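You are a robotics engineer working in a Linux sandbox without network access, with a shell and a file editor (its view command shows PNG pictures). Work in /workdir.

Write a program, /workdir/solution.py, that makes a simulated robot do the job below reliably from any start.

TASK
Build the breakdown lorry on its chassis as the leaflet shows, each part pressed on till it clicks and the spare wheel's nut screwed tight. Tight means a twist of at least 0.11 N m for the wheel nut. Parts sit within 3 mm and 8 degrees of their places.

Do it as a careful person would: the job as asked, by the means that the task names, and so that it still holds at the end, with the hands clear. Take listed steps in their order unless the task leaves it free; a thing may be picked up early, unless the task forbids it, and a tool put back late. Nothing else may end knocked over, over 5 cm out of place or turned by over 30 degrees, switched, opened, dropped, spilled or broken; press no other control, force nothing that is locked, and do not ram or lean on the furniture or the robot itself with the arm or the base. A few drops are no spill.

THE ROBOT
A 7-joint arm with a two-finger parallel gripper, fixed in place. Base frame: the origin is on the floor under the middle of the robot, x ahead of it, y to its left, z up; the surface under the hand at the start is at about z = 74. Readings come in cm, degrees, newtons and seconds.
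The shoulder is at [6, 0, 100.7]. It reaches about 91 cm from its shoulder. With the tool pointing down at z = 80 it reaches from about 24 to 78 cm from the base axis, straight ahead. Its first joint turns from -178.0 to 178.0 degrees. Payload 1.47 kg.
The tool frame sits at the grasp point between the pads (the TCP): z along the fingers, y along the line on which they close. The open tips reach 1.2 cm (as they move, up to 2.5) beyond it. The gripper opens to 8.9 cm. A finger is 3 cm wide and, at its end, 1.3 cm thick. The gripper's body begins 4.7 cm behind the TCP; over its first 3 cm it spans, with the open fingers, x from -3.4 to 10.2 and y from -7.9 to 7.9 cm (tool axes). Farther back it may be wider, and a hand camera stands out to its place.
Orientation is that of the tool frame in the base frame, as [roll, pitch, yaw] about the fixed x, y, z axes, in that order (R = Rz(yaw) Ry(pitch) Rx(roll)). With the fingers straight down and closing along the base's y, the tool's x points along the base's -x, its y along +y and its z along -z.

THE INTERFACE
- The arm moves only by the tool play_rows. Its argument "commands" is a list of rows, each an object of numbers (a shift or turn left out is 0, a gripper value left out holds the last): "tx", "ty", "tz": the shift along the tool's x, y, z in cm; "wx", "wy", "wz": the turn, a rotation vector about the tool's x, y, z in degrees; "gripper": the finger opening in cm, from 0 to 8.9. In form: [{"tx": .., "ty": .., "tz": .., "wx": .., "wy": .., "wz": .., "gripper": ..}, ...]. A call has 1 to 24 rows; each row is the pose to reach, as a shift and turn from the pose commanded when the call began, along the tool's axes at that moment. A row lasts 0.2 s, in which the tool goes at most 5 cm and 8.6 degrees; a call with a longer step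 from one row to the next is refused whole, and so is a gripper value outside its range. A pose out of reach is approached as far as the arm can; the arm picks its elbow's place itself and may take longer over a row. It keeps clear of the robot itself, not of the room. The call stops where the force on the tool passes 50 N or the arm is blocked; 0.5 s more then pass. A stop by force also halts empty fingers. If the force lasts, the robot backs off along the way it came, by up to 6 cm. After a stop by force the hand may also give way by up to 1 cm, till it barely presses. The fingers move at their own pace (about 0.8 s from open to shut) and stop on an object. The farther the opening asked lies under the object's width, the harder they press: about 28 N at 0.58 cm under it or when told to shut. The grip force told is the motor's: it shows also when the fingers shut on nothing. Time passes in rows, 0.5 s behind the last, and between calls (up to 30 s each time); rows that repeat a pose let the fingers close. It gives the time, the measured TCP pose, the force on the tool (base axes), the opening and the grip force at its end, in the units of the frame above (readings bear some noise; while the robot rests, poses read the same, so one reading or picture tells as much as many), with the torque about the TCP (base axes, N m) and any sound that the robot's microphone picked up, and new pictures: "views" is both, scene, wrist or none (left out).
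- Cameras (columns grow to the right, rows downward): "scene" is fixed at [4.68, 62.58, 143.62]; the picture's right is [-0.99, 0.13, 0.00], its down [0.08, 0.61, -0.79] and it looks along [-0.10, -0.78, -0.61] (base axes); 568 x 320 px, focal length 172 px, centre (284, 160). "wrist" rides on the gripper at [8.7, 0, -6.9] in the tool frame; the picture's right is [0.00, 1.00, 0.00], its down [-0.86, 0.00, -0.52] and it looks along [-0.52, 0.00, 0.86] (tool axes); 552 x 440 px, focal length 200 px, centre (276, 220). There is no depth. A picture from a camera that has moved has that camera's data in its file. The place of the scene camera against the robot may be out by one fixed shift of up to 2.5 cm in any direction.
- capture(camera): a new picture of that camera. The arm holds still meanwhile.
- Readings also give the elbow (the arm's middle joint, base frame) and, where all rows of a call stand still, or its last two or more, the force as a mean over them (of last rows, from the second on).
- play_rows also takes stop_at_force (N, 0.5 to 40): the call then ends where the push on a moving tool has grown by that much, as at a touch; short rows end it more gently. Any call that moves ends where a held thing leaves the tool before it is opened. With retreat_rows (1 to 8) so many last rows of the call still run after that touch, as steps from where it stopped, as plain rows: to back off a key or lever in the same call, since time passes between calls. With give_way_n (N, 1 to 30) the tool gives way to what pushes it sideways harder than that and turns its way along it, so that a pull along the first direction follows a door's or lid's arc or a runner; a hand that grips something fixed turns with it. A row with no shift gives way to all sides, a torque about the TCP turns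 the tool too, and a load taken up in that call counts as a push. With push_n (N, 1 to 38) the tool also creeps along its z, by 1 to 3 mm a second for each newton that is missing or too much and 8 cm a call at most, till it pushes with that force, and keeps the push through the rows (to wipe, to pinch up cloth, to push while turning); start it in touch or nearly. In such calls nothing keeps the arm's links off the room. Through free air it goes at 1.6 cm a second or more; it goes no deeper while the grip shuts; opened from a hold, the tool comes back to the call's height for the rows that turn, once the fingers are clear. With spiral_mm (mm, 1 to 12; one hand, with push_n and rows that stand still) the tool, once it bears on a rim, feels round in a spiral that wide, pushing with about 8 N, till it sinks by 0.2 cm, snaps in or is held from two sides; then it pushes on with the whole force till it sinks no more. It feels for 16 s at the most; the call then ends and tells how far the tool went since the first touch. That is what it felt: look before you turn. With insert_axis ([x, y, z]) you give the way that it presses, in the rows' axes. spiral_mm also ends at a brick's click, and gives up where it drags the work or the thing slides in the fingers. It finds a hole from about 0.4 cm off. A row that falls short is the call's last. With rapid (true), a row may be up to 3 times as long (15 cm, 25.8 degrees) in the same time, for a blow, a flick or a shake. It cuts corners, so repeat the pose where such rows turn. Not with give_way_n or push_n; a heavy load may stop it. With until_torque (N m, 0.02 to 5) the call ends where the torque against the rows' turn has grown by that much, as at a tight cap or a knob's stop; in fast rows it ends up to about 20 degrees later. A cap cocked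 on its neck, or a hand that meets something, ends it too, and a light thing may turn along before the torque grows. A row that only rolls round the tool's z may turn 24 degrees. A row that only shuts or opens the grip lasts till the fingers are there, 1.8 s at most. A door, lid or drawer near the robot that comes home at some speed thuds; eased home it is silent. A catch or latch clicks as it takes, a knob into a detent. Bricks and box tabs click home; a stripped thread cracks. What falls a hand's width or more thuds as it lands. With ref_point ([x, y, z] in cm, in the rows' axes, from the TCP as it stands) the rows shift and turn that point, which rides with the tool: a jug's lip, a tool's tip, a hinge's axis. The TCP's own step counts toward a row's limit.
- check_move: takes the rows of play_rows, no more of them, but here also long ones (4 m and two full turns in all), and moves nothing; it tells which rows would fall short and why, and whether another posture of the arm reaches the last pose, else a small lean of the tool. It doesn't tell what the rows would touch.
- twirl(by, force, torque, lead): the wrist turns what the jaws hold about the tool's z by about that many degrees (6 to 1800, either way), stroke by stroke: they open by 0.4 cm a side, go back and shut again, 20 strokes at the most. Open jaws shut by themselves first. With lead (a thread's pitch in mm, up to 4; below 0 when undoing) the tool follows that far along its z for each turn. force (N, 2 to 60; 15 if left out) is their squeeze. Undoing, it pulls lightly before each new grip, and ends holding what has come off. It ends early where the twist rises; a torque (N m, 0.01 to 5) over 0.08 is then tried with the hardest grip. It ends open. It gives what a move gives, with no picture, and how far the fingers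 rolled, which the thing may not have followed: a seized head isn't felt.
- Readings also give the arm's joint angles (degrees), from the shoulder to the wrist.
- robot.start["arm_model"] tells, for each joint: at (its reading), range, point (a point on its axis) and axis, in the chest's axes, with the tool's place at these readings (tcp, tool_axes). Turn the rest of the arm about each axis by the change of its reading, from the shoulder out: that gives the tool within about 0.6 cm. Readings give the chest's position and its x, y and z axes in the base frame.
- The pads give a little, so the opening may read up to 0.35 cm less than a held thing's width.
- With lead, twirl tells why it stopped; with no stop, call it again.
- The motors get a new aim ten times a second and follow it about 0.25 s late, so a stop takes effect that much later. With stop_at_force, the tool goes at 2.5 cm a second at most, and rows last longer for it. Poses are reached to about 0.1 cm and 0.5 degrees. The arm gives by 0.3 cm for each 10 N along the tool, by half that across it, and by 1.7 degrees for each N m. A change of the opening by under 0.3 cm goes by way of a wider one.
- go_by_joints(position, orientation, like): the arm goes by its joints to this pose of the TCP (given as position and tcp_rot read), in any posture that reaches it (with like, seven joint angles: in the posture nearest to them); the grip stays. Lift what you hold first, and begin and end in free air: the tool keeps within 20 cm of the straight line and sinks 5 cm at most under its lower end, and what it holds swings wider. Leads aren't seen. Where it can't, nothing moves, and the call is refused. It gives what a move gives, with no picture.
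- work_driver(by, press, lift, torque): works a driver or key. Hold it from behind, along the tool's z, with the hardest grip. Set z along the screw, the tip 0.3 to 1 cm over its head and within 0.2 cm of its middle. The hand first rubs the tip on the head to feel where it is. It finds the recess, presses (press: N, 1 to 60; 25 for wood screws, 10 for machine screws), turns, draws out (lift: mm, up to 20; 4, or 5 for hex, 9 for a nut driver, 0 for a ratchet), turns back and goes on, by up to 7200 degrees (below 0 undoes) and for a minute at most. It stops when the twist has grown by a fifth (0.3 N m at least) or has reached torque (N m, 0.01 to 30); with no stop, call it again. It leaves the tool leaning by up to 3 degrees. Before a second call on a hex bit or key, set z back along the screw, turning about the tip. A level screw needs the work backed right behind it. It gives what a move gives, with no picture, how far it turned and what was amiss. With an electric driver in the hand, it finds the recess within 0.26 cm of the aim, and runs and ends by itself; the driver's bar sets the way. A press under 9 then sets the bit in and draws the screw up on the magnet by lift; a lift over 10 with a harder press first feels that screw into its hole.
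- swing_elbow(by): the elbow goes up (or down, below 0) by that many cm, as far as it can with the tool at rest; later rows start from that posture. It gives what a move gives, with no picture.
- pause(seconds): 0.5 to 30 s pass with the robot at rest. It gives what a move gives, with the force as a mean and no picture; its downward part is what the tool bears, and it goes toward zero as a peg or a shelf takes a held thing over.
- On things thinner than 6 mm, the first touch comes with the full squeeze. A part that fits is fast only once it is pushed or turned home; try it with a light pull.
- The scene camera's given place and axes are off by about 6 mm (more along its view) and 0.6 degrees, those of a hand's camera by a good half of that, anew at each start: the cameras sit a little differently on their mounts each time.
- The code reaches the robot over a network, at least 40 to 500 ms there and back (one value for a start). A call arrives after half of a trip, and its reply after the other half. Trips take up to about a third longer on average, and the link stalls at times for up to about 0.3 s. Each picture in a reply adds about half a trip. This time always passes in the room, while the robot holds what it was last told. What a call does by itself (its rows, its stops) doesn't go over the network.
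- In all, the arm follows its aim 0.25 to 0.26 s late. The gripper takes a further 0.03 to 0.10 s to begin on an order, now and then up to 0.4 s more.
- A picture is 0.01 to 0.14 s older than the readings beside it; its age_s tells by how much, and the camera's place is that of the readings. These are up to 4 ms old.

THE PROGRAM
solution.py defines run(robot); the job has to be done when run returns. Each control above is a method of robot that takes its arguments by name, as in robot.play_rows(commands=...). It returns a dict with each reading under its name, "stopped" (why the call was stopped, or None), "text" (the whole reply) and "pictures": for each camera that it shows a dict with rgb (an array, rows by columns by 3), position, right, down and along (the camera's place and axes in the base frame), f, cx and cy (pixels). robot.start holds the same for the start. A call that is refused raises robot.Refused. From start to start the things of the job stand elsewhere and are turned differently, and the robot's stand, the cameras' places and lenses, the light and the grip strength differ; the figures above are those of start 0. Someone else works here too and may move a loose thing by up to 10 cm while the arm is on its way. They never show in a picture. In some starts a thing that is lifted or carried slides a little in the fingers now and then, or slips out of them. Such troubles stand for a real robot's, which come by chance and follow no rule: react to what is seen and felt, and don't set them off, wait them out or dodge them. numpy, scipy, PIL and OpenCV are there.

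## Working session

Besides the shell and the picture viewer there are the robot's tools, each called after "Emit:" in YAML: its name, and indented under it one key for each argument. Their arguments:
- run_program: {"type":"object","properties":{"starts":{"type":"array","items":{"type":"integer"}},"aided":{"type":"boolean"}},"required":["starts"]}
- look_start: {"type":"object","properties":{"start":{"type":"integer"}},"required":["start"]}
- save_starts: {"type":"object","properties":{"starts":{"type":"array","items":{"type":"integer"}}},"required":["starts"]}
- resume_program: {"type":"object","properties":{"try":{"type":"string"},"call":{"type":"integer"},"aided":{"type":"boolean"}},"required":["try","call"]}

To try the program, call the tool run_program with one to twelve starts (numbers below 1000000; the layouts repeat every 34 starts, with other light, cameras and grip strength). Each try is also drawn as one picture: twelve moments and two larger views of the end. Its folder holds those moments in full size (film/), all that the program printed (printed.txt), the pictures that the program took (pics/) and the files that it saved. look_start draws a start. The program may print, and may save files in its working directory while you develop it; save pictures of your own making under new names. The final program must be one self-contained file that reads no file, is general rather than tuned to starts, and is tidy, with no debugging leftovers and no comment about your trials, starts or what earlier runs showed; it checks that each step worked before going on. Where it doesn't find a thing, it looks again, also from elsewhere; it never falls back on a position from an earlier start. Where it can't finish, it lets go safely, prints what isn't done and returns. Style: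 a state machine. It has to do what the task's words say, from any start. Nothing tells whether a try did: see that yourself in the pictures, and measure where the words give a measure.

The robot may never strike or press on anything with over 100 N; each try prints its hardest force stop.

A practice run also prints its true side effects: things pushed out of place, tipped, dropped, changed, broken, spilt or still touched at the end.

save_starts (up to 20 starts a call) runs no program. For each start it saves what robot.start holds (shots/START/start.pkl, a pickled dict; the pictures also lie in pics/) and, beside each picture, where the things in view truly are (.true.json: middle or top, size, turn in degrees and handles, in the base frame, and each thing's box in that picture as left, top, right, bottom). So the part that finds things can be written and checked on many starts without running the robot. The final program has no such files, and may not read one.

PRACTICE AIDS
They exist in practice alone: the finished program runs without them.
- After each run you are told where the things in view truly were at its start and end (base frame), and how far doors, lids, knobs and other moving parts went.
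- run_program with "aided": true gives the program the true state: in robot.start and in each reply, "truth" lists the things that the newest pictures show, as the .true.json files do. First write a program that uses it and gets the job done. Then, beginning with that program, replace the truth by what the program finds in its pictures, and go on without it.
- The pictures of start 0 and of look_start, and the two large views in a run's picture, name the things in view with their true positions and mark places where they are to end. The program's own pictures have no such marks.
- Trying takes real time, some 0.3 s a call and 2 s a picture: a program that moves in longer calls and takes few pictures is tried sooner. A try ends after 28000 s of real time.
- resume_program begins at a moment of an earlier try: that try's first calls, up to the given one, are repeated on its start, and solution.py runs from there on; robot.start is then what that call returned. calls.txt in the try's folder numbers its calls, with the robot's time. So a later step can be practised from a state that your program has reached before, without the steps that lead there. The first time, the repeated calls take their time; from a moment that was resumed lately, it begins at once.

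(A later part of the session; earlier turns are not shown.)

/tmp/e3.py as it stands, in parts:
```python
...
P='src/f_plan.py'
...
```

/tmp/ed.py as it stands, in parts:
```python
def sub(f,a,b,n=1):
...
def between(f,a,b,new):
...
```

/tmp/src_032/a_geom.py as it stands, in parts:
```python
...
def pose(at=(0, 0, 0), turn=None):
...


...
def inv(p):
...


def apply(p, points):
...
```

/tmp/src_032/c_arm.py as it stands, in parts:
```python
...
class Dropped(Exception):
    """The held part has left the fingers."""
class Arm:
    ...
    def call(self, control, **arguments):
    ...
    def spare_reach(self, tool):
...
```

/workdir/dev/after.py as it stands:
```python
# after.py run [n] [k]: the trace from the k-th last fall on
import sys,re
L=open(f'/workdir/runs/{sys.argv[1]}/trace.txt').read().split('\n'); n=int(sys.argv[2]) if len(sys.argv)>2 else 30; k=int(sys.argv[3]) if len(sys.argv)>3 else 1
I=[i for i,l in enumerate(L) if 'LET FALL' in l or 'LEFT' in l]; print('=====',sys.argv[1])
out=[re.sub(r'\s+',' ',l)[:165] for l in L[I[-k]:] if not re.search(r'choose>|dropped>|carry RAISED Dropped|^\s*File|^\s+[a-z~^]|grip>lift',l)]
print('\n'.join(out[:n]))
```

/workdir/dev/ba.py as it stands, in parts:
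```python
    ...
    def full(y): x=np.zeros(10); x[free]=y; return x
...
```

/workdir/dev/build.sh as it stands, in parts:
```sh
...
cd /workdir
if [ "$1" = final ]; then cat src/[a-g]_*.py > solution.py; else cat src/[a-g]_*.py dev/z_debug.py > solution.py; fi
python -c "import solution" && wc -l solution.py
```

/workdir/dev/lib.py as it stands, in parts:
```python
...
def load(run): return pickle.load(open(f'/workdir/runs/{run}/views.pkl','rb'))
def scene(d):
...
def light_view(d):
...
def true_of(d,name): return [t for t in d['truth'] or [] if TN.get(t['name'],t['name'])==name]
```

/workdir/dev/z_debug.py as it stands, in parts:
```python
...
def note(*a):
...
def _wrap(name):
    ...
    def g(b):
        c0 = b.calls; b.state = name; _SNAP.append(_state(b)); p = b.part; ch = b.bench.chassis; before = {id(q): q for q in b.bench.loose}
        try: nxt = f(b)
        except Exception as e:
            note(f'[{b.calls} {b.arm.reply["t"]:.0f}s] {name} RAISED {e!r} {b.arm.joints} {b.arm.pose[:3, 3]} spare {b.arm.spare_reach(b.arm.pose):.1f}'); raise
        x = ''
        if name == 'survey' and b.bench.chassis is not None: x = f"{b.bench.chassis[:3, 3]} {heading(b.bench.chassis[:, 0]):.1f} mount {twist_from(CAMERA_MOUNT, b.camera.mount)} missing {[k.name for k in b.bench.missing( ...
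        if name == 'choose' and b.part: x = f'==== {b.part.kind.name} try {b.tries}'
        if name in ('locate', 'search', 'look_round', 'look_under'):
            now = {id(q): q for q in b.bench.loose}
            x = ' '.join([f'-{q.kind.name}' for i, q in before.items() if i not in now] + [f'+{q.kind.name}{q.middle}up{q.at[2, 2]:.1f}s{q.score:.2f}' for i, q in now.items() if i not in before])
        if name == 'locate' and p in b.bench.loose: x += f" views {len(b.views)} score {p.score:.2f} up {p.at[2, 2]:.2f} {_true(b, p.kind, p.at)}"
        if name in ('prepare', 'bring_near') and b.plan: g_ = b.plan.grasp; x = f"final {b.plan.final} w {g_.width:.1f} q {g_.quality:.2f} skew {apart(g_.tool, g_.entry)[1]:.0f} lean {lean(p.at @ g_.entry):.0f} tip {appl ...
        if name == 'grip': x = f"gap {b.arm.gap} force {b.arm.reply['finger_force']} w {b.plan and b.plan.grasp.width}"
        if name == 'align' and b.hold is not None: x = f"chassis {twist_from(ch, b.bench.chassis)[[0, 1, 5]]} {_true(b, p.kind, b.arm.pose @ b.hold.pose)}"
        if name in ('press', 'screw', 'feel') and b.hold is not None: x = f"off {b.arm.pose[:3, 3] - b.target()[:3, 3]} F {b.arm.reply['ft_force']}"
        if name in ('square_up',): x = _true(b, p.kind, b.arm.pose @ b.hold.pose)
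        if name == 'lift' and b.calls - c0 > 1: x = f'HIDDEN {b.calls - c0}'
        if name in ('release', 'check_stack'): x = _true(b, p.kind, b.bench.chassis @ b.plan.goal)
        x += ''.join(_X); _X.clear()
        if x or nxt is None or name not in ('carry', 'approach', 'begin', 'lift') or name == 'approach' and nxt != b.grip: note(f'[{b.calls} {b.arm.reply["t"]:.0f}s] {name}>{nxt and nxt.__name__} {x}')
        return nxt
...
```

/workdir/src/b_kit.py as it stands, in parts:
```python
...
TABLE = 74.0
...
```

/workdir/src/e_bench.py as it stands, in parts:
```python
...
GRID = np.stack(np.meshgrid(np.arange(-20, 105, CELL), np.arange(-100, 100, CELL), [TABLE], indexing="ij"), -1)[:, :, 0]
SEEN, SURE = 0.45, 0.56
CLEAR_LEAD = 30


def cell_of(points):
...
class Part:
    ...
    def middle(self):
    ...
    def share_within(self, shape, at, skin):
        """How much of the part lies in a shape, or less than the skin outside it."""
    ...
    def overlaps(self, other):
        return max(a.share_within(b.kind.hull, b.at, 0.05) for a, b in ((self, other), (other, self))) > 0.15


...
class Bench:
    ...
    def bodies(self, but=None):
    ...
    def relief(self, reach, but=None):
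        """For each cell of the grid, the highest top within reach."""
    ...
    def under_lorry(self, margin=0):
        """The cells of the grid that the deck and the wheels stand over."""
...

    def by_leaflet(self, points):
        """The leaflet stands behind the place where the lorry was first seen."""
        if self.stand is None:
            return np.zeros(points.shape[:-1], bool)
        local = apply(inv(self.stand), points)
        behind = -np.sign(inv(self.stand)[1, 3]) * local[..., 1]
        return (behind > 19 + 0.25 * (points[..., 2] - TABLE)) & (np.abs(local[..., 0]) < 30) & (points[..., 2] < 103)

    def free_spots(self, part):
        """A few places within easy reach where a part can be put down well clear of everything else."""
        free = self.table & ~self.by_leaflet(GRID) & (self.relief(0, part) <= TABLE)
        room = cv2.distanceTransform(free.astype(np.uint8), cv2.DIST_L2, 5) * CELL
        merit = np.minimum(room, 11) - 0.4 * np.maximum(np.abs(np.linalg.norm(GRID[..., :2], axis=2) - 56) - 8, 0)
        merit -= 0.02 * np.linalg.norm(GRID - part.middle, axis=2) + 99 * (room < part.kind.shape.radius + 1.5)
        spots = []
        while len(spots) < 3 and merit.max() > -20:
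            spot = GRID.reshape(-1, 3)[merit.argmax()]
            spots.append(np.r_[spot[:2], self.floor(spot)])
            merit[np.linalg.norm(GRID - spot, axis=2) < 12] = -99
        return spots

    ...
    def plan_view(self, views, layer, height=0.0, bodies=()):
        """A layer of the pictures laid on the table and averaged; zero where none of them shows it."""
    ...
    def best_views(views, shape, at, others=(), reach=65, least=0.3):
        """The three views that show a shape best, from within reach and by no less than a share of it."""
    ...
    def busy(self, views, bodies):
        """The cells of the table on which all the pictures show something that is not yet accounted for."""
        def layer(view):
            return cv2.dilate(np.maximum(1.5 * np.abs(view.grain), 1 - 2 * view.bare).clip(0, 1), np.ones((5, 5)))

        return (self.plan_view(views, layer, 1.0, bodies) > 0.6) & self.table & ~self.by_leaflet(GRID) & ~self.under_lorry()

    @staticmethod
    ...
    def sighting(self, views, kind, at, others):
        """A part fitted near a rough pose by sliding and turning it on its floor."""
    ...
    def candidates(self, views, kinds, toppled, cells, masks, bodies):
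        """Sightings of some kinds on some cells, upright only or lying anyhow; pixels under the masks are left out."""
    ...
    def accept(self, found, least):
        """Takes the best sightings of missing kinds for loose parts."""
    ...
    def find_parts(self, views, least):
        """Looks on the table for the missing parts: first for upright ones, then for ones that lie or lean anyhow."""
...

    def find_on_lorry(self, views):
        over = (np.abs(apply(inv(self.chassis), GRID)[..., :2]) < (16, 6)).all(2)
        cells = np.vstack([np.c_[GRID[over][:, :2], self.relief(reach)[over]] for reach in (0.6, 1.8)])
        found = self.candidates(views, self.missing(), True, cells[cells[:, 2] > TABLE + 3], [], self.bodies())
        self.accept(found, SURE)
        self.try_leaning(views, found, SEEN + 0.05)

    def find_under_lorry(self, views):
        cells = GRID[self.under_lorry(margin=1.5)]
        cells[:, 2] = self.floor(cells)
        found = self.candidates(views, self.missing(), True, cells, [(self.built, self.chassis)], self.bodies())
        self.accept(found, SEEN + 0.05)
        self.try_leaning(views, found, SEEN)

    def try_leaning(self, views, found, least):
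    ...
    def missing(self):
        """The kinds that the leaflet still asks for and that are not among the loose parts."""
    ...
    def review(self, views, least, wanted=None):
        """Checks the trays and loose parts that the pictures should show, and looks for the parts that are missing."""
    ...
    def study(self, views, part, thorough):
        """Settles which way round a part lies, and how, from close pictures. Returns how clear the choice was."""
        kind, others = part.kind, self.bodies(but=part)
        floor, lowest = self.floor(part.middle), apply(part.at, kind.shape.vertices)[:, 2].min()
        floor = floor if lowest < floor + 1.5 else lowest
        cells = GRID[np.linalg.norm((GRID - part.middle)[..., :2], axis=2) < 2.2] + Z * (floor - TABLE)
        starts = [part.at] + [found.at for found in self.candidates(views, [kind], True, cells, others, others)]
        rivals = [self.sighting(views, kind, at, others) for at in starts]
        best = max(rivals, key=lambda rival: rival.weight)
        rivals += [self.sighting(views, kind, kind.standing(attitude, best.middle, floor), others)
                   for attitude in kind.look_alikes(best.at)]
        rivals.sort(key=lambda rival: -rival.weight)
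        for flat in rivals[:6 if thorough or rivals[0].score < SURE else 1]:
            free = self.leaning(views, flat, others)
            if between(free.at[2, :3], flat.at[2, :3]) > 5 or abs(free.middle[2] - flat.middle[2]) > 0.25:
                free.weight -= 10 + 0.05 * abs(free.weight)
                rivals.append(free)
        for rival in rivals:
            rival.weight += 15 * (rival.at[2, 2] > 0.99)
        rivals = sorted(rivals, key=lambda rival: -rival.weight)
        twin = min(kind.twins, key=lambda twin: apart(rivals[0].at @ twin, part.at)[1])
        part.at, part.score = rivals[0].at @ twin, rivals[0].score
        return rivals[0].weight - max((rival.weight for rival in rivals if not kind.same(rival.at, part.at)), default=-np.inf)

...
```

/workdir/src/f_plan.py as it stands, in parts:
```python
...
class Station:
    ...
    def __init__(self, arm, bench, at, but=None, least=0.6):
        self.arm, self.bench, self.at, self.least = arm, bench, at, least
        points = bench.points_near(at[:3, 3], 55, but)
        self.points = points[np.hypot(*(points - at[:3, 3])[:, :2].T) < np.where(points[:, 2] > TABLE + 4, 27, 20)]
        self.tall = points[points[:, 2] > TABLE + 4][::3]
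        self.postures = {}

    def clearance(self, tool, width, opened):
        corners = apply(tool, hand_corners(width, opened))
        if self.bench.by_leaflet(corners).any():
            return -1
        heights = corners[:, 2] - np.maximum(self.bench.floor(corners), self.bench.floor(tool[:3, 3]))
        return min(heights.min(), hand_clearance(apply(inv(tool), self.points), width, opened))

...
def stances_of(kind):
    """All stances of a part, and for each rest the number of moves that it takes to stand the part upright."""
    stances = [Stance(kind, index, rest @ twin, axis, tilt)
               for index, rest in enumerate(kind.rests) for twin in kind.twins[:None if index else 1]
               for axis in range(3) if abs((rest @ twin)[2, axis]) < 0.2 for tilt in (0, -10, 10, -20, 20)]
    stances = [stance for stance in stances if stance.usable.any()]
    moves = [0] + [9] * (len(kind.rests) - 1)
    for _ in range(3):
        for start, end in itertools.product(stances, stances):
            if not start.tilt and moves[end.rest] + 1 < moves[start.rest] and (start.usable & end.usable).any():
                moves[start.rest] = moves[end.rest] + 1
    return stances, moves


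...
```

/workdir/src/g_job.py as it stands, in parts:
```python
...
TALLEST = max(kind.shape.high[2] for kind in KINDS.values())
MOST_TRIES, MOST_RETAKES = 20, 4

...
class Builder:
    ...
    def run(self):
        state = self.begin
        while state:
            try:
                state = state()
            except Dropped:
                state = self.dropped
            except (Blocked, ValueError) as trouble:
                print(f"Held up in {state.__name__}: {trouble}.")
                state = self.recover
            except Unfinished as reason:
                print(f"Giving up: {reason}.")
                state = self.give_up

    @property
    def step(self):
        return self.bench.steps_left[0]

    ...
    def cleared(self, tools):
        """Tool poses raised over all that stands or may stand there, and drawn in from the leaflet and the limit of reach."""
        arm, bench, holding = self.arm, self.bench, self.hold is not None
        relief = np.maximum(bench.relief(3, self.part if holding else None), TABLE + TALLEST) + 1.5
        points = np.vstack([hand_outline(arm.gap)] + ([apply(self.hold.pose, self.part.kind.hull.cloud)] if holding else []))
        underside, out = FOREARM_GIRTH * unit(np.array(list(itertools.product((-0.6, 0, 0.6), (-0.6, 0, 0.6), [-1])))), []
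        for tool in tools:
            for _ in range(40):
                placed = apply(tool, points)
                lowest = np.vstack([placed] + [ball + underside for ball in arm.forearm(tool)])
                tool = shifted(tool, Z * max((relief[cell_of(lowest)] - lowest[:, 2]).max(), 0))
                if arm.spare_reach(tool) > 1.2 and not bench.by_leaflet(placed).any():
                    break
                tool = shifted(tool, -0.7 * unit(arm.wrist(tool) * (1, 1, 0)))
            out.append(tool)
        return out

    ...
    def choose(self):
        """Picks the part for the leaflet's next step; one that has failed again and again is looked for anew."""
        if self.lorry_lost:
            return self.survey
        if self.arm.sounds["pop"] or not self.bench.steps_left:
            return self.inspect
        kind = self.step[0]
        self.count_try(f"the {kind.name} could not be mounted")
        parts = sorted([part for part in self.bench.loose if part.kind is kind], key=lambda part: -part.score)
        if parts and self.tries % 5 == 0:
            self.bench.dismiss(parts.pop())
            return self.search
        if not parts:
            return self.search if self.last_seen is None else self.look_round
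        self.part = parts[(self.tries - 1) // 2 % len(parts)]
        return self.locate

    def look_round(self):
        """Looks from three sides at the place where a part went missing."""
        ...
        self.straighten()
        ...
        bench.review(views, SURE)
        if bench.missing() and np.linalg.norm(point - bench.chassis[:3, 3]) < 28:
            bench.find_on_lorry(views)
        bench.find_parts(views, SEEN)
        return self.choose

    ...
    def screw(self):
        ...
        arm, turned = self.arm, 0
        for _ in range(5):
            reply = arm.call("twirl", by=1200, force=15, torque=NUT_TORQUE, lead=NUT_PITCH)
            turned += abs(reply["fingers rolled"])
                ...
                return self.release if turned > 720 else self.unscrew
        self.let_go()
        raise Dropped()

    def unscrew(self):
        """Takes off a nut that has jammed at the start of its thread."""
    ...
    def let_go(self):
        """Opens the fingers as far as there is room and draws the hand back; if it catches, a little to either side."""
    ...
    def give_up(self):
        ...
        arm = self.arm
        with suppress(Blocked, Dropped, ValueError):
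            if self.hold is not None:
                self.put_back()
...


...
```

```bash
cd /workdir; . /tmp/env.sh; cat > /tmp/e4.py <<'E'
exec(open('/tmp/ed.py').read())
B='src/e_bench.py'; G='src/g_job.py'; P='src/f_plan.py'
between(B,'    def by_leaflet','    def free_spots','''    def past_leaflet(self, points):
        """How far points lie behind the leaflet, which leans back behind the place where the lorry was first seen."""
        if self.stand is None:
            return np.full(points.shape[:-1], -np.inf)
        local = apply(inv(self.stand), points)
        behind = -np.sign(inv(self.stand)[1, 3]) * local[..., 1] - LEAFLET_DISTANCE - 0.25 * (points[..., 2] - TABLE)
        return np.where((np.abs(local[..., 0]) < 30) & (points[..., 2] < 103), behind, -np.inf)

''')
sub(B,'CLEAR_LEAD = 30\n','CLEAR_LEAD = 30\nLEAFLET_DISTANCE, LEAFLET_MARGIN = 21, 2\n')
sub(B,'free = self.table & ~self.by_leaflet(GRID) & (self.relief(0, part) <= TABLE)','free = self.table & (self.past_leaflet(GRID) < -LEAFLET_MARGIN) & (self.relief(0, part) <= TABLE)')
sub(B,'''        return (self.plan_view(views, layer, 1.0, bodies) > 0.6) & self.table & ~self.by_leaflet(GRID) & ~self.under_lorry()
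''','''        open_table = self.table & (self.past_leaflet(GRID) < 0) & ~self.under_lorry()
        return open_table & (self.plan_view(views, layer, 1.0, bodies) > 0.6)
''')
sub(G,'not bench.by_leaflet(placed).any()','bench.past_leaflet(placed).max() < -LEAFLET_MARGIN')
sub(P,'''        if self.bench.by_leaflet(corners).any():
''','''        if self.bench.past_leaflet(corners).max() > self.farthest:
''')
sub(P,'''        self.postures = {}
''','''        self.farthest = np.clip(bench.past_leaflet(at[:3, 3]) + 1.5, -LEAFLET_MARGIN, -0.3)
        self.postures = {}
''')
between(B,'    def find_on_lorry','    def find_under_lorry','''    def find_on_top(self, views, near):
        """Looks for the missing parts on top of the lorry and of the loose parts near a point."""
        around = np.linalg.norm((GRID - near)[..., :2], axis=2) < 22
        cells = np.vstack([np.c_[GRID[around][:, :2], self.relief(reach)[around]] for reach in (0.6, 1.8)])
        cells = np.unique(cells[cells[:, 2] > TABLE + 3].round(1), axis=0)
        found = self.candidates(views, self.missing(), True, cells, [], self.bodies()) if len(cells) else []
        self.accept(found, SURE)
        self.try_leaning(views, found, SEEN + 0.05)

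''')
sub(G,'''        if bench.missing() and np.linalg.norm(point - bench.chassis[:3, 3]) < 28:
            bench.find_on_lorry(views)
''','''        bench.find_on_top(views, point)
''')
sub(B,'''        floor = floor if lowest < floor + 1.5 else lowest
''','''        if lowest > floor + 1.5:
            floor, thorough = lowest, True
''')
E
python /tmp/e4.py; grep -n by_leaflet src/*; cat > dev/r8.py <<'E'
# replay a finder on the recorded views of one state
from lib import *
import lib
def group(run,call,state):
    L=load(run); i=[k for k,d in enumerate(L) if d['call']>call and d['state']==state][0]; G=[]
    while i<len(L) and L[i]['state']==state and len(G)<{'look_round':3}.get(state,99): G.append(L[i]); i+=1
    return G
def test(run,call,state,name,near=None):
    G=group(run,call,state); V=[light_view(d) for d in G]; _,B=scene(G[0]); t=time.time()
    T=[t_ for d in G for t_ in true_of(d,name)]; T=min(T,key=lambda t:np.linalg.norm(np.array(t['centre'][:2])-near)) if near else T[0]
    B.loose=[p for p in B.loose if p.kind.name!=name or p.score>.56]; before=list(B.loose); log=[]
    acc=B.accept
    def spy(found,least):
        good=[p for p in found if p.kind.name==name and np.linalg.norm(p.middle-T['centre'])<1.5]
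        log.append(f"({max([p.score for p in good],default=0):.2f}/{max([p.score for p in found],default=0):.2f}>{least:.2f})"); acc(found,least)
    B.accept=spy
    if state=='look_round':
        B.review(V,SURE); log.append('top'); B.find_on_top(V,V[1].eye+V[1].pose[:3,2]*28); log.append('rest'); B.find_parts(V,SEEN)
    else: B.find_under_lorry(V)
    print(run,call,state,name,T['centre'],T['tilt'],len(V),*log,'\n    ',*[f'-{p.kind.name}' for p in before if p not in B.loose],*[f'+{p.kind.name} {p.middle} tilt {between(p.at[2,:3],Z):.0f} s{p.score:.2f}' for p in B.loose if p not in before],f'{time.time()-t:.0f}s',flush=True)
if __name__=='__main__':
    from multiprocessing import Pool
    with Pool(2) as P: P.starmap(test,eval(sys.argv[1]),1)
E
cd dev; python r8.py "[('034_start308',400,'look_under','exhaust stack',(71,11)),('034_start308',361,'look_round','exhaust stack',(71,11)),('034_start301',381,'look_round','light bar'),('034_start304',51,'look_round','drive motor'),('034_start303',332,'look_round','spare wheel'),('034_start311',69,'look_round','dashboard'),('034_start307',552,'look_round','exhaust stack',(59,2)),('030_start205',48,'look_round','battery pack')]"
```

```text
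034_start308 400 look_under exhaust stack [71.3, 11.0, 75.8] 93 6 (0.38/0.50>0.50) (0.00/0.00>0.50) 
     +exhaust stack [60.53  6.44 75.77] tilt 92 s0.50 3s
034_start301 381 look_round light bar [87.1, 5.3, 74.8] 96 3 (0.44/0.44>0.56) (0.65/0.65>0.56) (0.00/0.00>0.61) top (0.00/0.00>0.56) (0.00/0.00>0.55) rest (0.00/0.00>0.50) 
     +light bar [87.17  5.27 74.75] tilt 90 s0.65 3s
034_start308 361 look_round exhaust stack [71.3, 11.0, 75.8] 93 3 (0.00/0.37>0.56) (0.00/0.47>0.56) (0.00/0.48>0.61) top (0.00/0.39>0.56) (0.00/0.50>0.55) rest (0.00/0.37>0.56) (0.00/0.47>0.45) (0.00/0.00>0.50) 
     +exhaust stack [ 75.75 -29.26  74.77] tilt 92 s0.47 13s
034_start304 51 look_round drive motor [62.7, 32.5, 82.6] 0 3 (0.00/0.35>0.56) (0.00/0.37>0.56) (0.00/0.00>0.61) top (0.47/0.47>0.56) (0.60/0.60>0.55) rest (0.00/0.35>0.56) (0.00/0.37>0.45) (0.00/0.00>0.50) 
     22s
034_start303 332 look_round spare wheel [43.9, -20.1, 76.5] 156 3 (0.48/0.48>0.56) (0.48/0.56>0.56) (0.00/0.57>0.61) top (0.00/0.45>0.56) (0.00/0.45>0.55) rest (0.48/0.48>0.56) (0.48/0.55>0.45) (0.41/0.41>0.50) 
     -exhaust stack -exhaust stack +exhaust stack [ 42.45 -17.53  75.17] tilt 92 s0.56 +exhaust stack [ 43.01 -25.64  75.17] tilt 92 s0.55 30s
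034_start311 69 look_round dashboard [56.8, 7.4, 82.2] 95 3 (0.00/0.33>0.56) (0.00/0.47>0.56) (0.00/0.45>0.61) top (0.59/0.62>0.56) (0.00/0.00>0.55) rest (0.00/0.00>0.50) 
     +dashboard [52.06 -5.21 82.33] tilt 162 s0.62 9s
034_start307 552 look_round exhaust stack [59.0, 2.0, 84.6] 0 3 (0.00/0.36>0.56) (0.00/0.45>0.56) (0.00/0.40>0.61) top (0.00/0.44>0.56) (0.00/0.47>0.55) rest (0.00/0.36>0.56) (0.00/0.45>0.45) (0.00/0.00>0.50) 
     +exhaust stack [57.64 20.95 74.77] tilt 92 s0.45 13s
030_start205 48 look_round battery pack [57.0, 6.2, 76.3] 90 3 (0.00/0.51>0.56) (0.00/0.51>0.56) (0.00/0.54>0.61) top (0.00/0.34>0.56) (0.00/0.44>0.55) rest (0.00/0.51>0.56) (0.00/0.51>0.45) (0.00/0.00>0.50) 
     +battery pack [ 59.12 -12.79  75.29] tilt 0 s0.51 16s
```

```bash
cd /workdir; . /tmp/env.sh; cat > /tmp/e5.py <<'E'
exec(open('/tmp/ed.py').read())
B='src/e_bench.py'; G='src/g_job.py'; P='src/f_plan.py'
sub(B,'''        return max(a.share_within(b.kind.hull, b.at, 0.05) for a, b in ((self, other), (other, self))) > 0.15
''','''        pairs = (self, other), (other, self)
        stacked = any(a.middle[2] > apply(b.at, b.kind.shape.vertices)[:, 2].max() for a, b in pairs)
        return not stacked and max(a.share_within(b.kind.hull, b.at, 0.05) for a, b in pairs) > 0.15
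''')
sub(B,'''if len(cells) else []
        self.accept(found, SURE)
''','''if len(cells) else []
        for kind, place in self.steps_left[:1]:
            at, others = self.chassis @ place, self.bodies()
            found.append(self.sighting(self.best_views(views, kind.shape, at, others), kind, at, others))
        self.accept(found, SURE)
''')
sub(G,'''            except (Blocked, ValueError) as trouble:
                print(f"Held up in {state.__name__}: {trouble}.")
                state = self.recover
            except Unfinished as reason:
                print(f"Giving up: {reason}.")
                state = self.give_up
''','''            except Unfinished as reason:
                print(f"Giving up: {reason}.")
                state = self.give_up
            except Exception as trouble:
                print(f"Held up in {state.__name__}: {trouble}.")
                state = self.recover
''')
sub(G,'with suppress(Blocked, Dropped, ValueError):','with suppress(Exception):',2)
sub(G,'MOST_TRIES, MOST_RETAKES = 20, 4','MOST_TRIES, MOST_RETAKES = 30, 4')
sub(G,'''        relief = np.maximum(bench.relief(3, self.part if holding else None), TABLE + TALLEST) + 1.5
''','''        relief = bench.relief(3, self.part if holding else None)
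        relief = np.maximum(relief + 2.5 * bool(bench.missing()), TABLE + TALLEST) + 1.5
''')
sub(G,'''        if not parts:
            return self.search if self.last_seen is None else self.look_round
        self.part = parts''','''        if not parts and self.tries % 4 == 3:
            parts = [part for part in self.bench.loose if part.at[2, 2] < 0.9]
        if not parts:
            return self.search if self.last_seen is None else self.look_round
        self.part = parts''')
sub(G,'''        """Picks the part for the leaflet's next step; one that has failed again and again is looked for anew."""
''','''        """Picks the part for the leaflet's next step; one that has failed again and again is looked for anew.

        While it is not found, toppled parts are moved now and then, since it may lie among them.
        """
''')
sub(G,'''        for _ in range(5):
            reply = arm.call("twirl"''','''        for _ in range(3):
            reply = arm.call("twirl"''')
sub(G,'''        self.let_go()
        raise Dropped()

    def unscrew''','''        print("The wheel nut has not taken its thread.")
        self.let_go()
        self.part.at = self.bench.chassis @ self.plan.goal
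        return self.choose

    def unscrew''')
D='dev/z_debug.py'
sub(D,"{b.arm.spare_reach(b.arm.pose):.1f}'); raise","{b.arm.spare_reach(b.arm.pose):.1f}'); isinstance(e, (Blocked, Dropped, Unfinished)) or note(_tb.format_exc()); raise")
E
python /tmp/e5.py; grep -h "twirl" runs/03[04]_*/trace.txt | grep -o "twirl [-0-9.]* [a-zA-Z]*" | awk '{print $2,$3}' | paste -s -d'|' | cut -c1-900; cd dev;  python r8.py "[('034_start304',51,'look_round','drive motor'),('034_start307',552,'look_round','exhaust stack',(59,2))]"; cd ..; python dev/after.py 034_start305 42 5; python dev/after.py 034_start307 45 3
```

```text
1070.0 None|900.0 None|135.0 the|1020.0 None|900.0 None|234.0 the|1050.0 None|910.0 None|184.0 the|1060.0 None|900.0 None|208.0 the|1040.0 None|900.0 None|161.0 the|1140.0 None|900.0 None|111.0 the|1010.0 None|900.0 None|234.0 the|1030.0 None|900.0 None|208.0 the|1070.0 None|900.0 None|184.0 the|970.0 None|910.0 None|264.0 the|1010.0 None|880.0 None|260.0 the|990.0 None|900.0 None|259.0 the|1070.0 None|900.0 None|184.0 the|1010.0 None|900.0 None|234.0 the|1100.0 None|900.0 None|900.0 None|900.0 None|900.0 None|1070.0 None|900.0 None|900.0 None|900.0 None|900.0 None|200.0 the|0.0 the|0.0 the|0.0 the|0.0 the|1040.0 None|900.0 None|900.0 None|900.0 None|900.0 None|1130.0 None|900.0 None|900.0 None|900.0 None|900.0 None|1040.0 None|900.0 None|204.0 the|1020.0 None|900.0 None|209.0 the|1050.0 None|910.0 None|900.0 None|900.0 None|900.0 None|1090.0 None|900.0 None|900.0 None|900.0 None|900.0 N
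034_start307 552 look_round exhaust stack [59.0, 2.0, 84.6] 0 3 (0.00/0.36>0.56) (0.00/0.45>0.56) (0.00/0.40>0.61) top (0.60/0.60>0.56) (0.00/0.00>0.55) rest (0.00/0.00>0.50) 
     +exhaust stack [58.95  1.98 84.51] tilt 0 s0.60 10s
034_start304 51 look_round drive motor [62.7, 32.5, 82.6] 0 3 (0.00/0.35>0.56) (0.00/0.37>0.56) (0.00/0.00>0.61) top (0.47/0.47>0.56) (0.60/0.60>0.55) rest (0.00/0.00>0.50) 
     +drive motor [62.77 32.48 82.77] tilt 1 s0.60 15s
===== 034_start305
===== 034_start307
 ! LET FALL [62.94 17. 88.67]
[112 382s] look_round>choose +dashboard[56.44 -3.21 81.73]up-0.0s0.72
[115 408s] locate>choose -dashboard
[120 430s] look_round>choose +dashboard[57.23 -5.25 80.68]up0.1s0.55
[123 459s] locate>choose -dashboard
[128 482s] look_round>choose +dashboard[57.24 12.2 80.58]up0.0s0.61
[131 512s] locate>prepare views 2 score 0.57 up 0.25 mid-true [ -3.04 -11.33 1.9 ] tilt 90 lead 30
[131 512s] prepare>choose 
[135 556s] locate>prepare views 2 score 0.50 up 0.25 mid-true [ -3.02 -10.82 1.9 ] tilt 90 lead 95
[135 556s] prepare>choose 
[139 581s] locate>prepare views 2 score 0.59 up 0.28 mid-true [ -3.04 -10.21 1.85] tilt 90 lead 91
[139 581s] prepare>approach final False w 5.2 q 0.00 skew 0 lean 4 tip [-0.59 0. 0.66]
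[149 611s] grip RAISED Blocked('the arm fell short by 1.6 cm and 2 degrees') [ -2.2 18.7 17.6 108.5 -5.5 57.2 17.2] [56.67 12.76 87.69] spare 17.1
[152 616s] recover>choose 
[167 658s] search>choose +dashboard[60.74 23.01 76.96]up-0.0s0.51
[173 703s] locate>prepare views 3 score 0.77 up -0.00 mid-true [-0.32 1.45 -0.03] tilt 90 lead 16 lead 162
[173 703s] prepare>approach final False w 1.4 q 0.00 skew 0 lean 11 tip [0. 1.65 0.18]
[179 724s] approach>grip above 0.64
[183 732s] lift>carry HIDDEN 3
[186 742s] align>set_down chassis [0. 0. 0.] mid-true [0.71 0.4 1.1 ] tilt 160 hand 0.83 n851
 ! 187 set_down stopped in row 4: the force on the tool changed None [0.7, -1.2, 0.2] [33.65, 53.97, 77.87] 
[189 750s] set_down>choose 
[192 761s] locate>choose -dashboard +dashboard[34.69 53.04 75.43]up-1.0s0.64
[201 801s] locate>prepare views 3 score 0.67 up -0.95 mid-true [ 0.07 0.09 -0.17] tilt 159 lead 15 lead 76
[201 801s] prepare>approach final False w 1.4 q 0.00 skew 0 lean 38 tip [0. 0.13 1.62]
[208 824s] approach>grip above 0.51
[213 839s] align>set_down chassis [0. 0. 0.] mid-true [ 0.12 -0.05 -0.05] tilt 103 hand 0.69 n627
 ! 215 set_down stopped in row 10: the force on the tool changed None [-0.2, 0.0, 0.2] [35.03, 53.14, 78.08] 
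[217 850s] set_down>choose 
[222 887s] locate>prepare views 4 score 0.80 up 0.00 mid-true [ 0.09 0.01 -0.03] tilt 90 lead 15 lead 29 lead 82
[222 887s] prepare>approach final False w 1.4 q 0.00 skew 0 lean 20 tip [0. 0.35 1.88]
[231 923s] approach>grip above 0.68
[235 935s] align>set_down chassis [0. 0. 0.] est-true [-0.13 0.15 0.44] 1.0 tilt 11 hand 0.88 n540
 ! 237 set_down stopped in row 10: the force on the tool changed None [-0.1, 0.2, 0.8] [34.86, 53.21, 77.6] 
[239 945s] set_down>choose 
[255 989s] search>choose +dashboard[37.25 52.72 75.93]up1.0s0.83
[259 1016s] locate>prepare views 2 score 0.79 up 1.00 est-true [0.06 0.06 0. ] -0.3 tilt 0 lead 90
[259 1016s] prepare>approach final True w 1.4 q 1.27 skew 0 lean 0 tip [0. 1.5 1.25]
[266 1042s] approach>grip above 0.64
[271 1054s] align>press chassis [-0.04 0. 0.07] est-true [-0.06 -0.01 0.04] 0.2 tilt 0 hand 0.74 n806 track 0.70
 ! 276 press None snap [-2.9, -0.4, 3.8] [63.47, 8.08, 84.35] 
[276 1064s] press>release off [ 0.02 -0. 0.01] F [-2.9, -0.4, 3.8]
[278 1070s] release>choose est-true [-0.05 0.02 -0.01] 0.1 tilt 0 shown 0.71
[281 1080s] locate>prepare views 2 score 0.85 up 1.00 est-true [-0.04 -0.03 0. ] 0.1 tilt 0 lead 219
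[281 1080s] prepare>approach final True w 2.4 q 1.73 skew 0 lean 0 tip [-0.05 0. 1.15]Traceback (most recent call last):
  File "/workdir/dev/after.py", line 5, in <module>
    out=[re.sub(r'\s+',' ',l)[:165] for l in L[I[-k]:] if not re.search(r'choose>|dropped>|carry RAISED Dropped|^\s*File|^\s+[a-z~^]|grip>lift',l)]
                                               ~^^^^
IndexError: list index out of range
```

```bash
cd /workdir; ls; wc -l src/*; cat dev/build.sh; cat dev/z_stress.py; ls tries 2>/dev/null | tail -5
```

```text
dev
pics
runs
shots
solution.py
src
start0
   241 src/a_geom.py
   199 src/b_kit.py
   218 src/c_arm.py
   374 src/d_sight.py
   384 src/e_bench.py
   282 src/f_plan.py
   578 src/g_job.py
  2276 total
#!/bin/sh
cd /workdir
if [ "$1" = final ]; then cat src/[a-g]_*.py > solution.py; else cat src/[a-g]_*.py dev/z_debug.py > solution.py; fi
python -c "import solution" && wc -l solution.py

# ---- dev only: lets parts fall on the way, to practise the recovery
_P, _ARMED, _DONE = 0.38, [], set()
_carry, _call2 = Builder.carry, Arm.call
def _stress_carry(b):
    if not hasattr(b, 'rng'): b.rng = np.random.default_rng(int(b.arm.robot.start['pictures']['wrist']['rgb'].sum()))
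    key = len(b.bench.mounted)
    if b.plan.final and key not in _DONE:
        _DONE.add(key)
        if b.rng.random() < _P: _ARMED.append(b.rng.uniform(0.35, 1.0))
    return _carry(b)
_stress_carry.__name__ = 'carry'; Builder.carry = _stress_carry
def _stress_call(self, control, **a):
    if _ARMED and control == 'play_rows':
        rows = a['commands']; k = max(int(_ARMED.pop() * len(rows)) - 1, 0)
        a['commands'] = rows[:k] + [dict(r, gripper=float(min(self.gap + 2, 8.9))) for r in (rows + rows[-1:] * 3)[k:k + 3]]
        _call2(self, control, **a); note('     ! LET FALL', self.pose[:3, 3]); raise Dropped()
    return _call2(self, control, **a)
Arm.call = _stress_call
```

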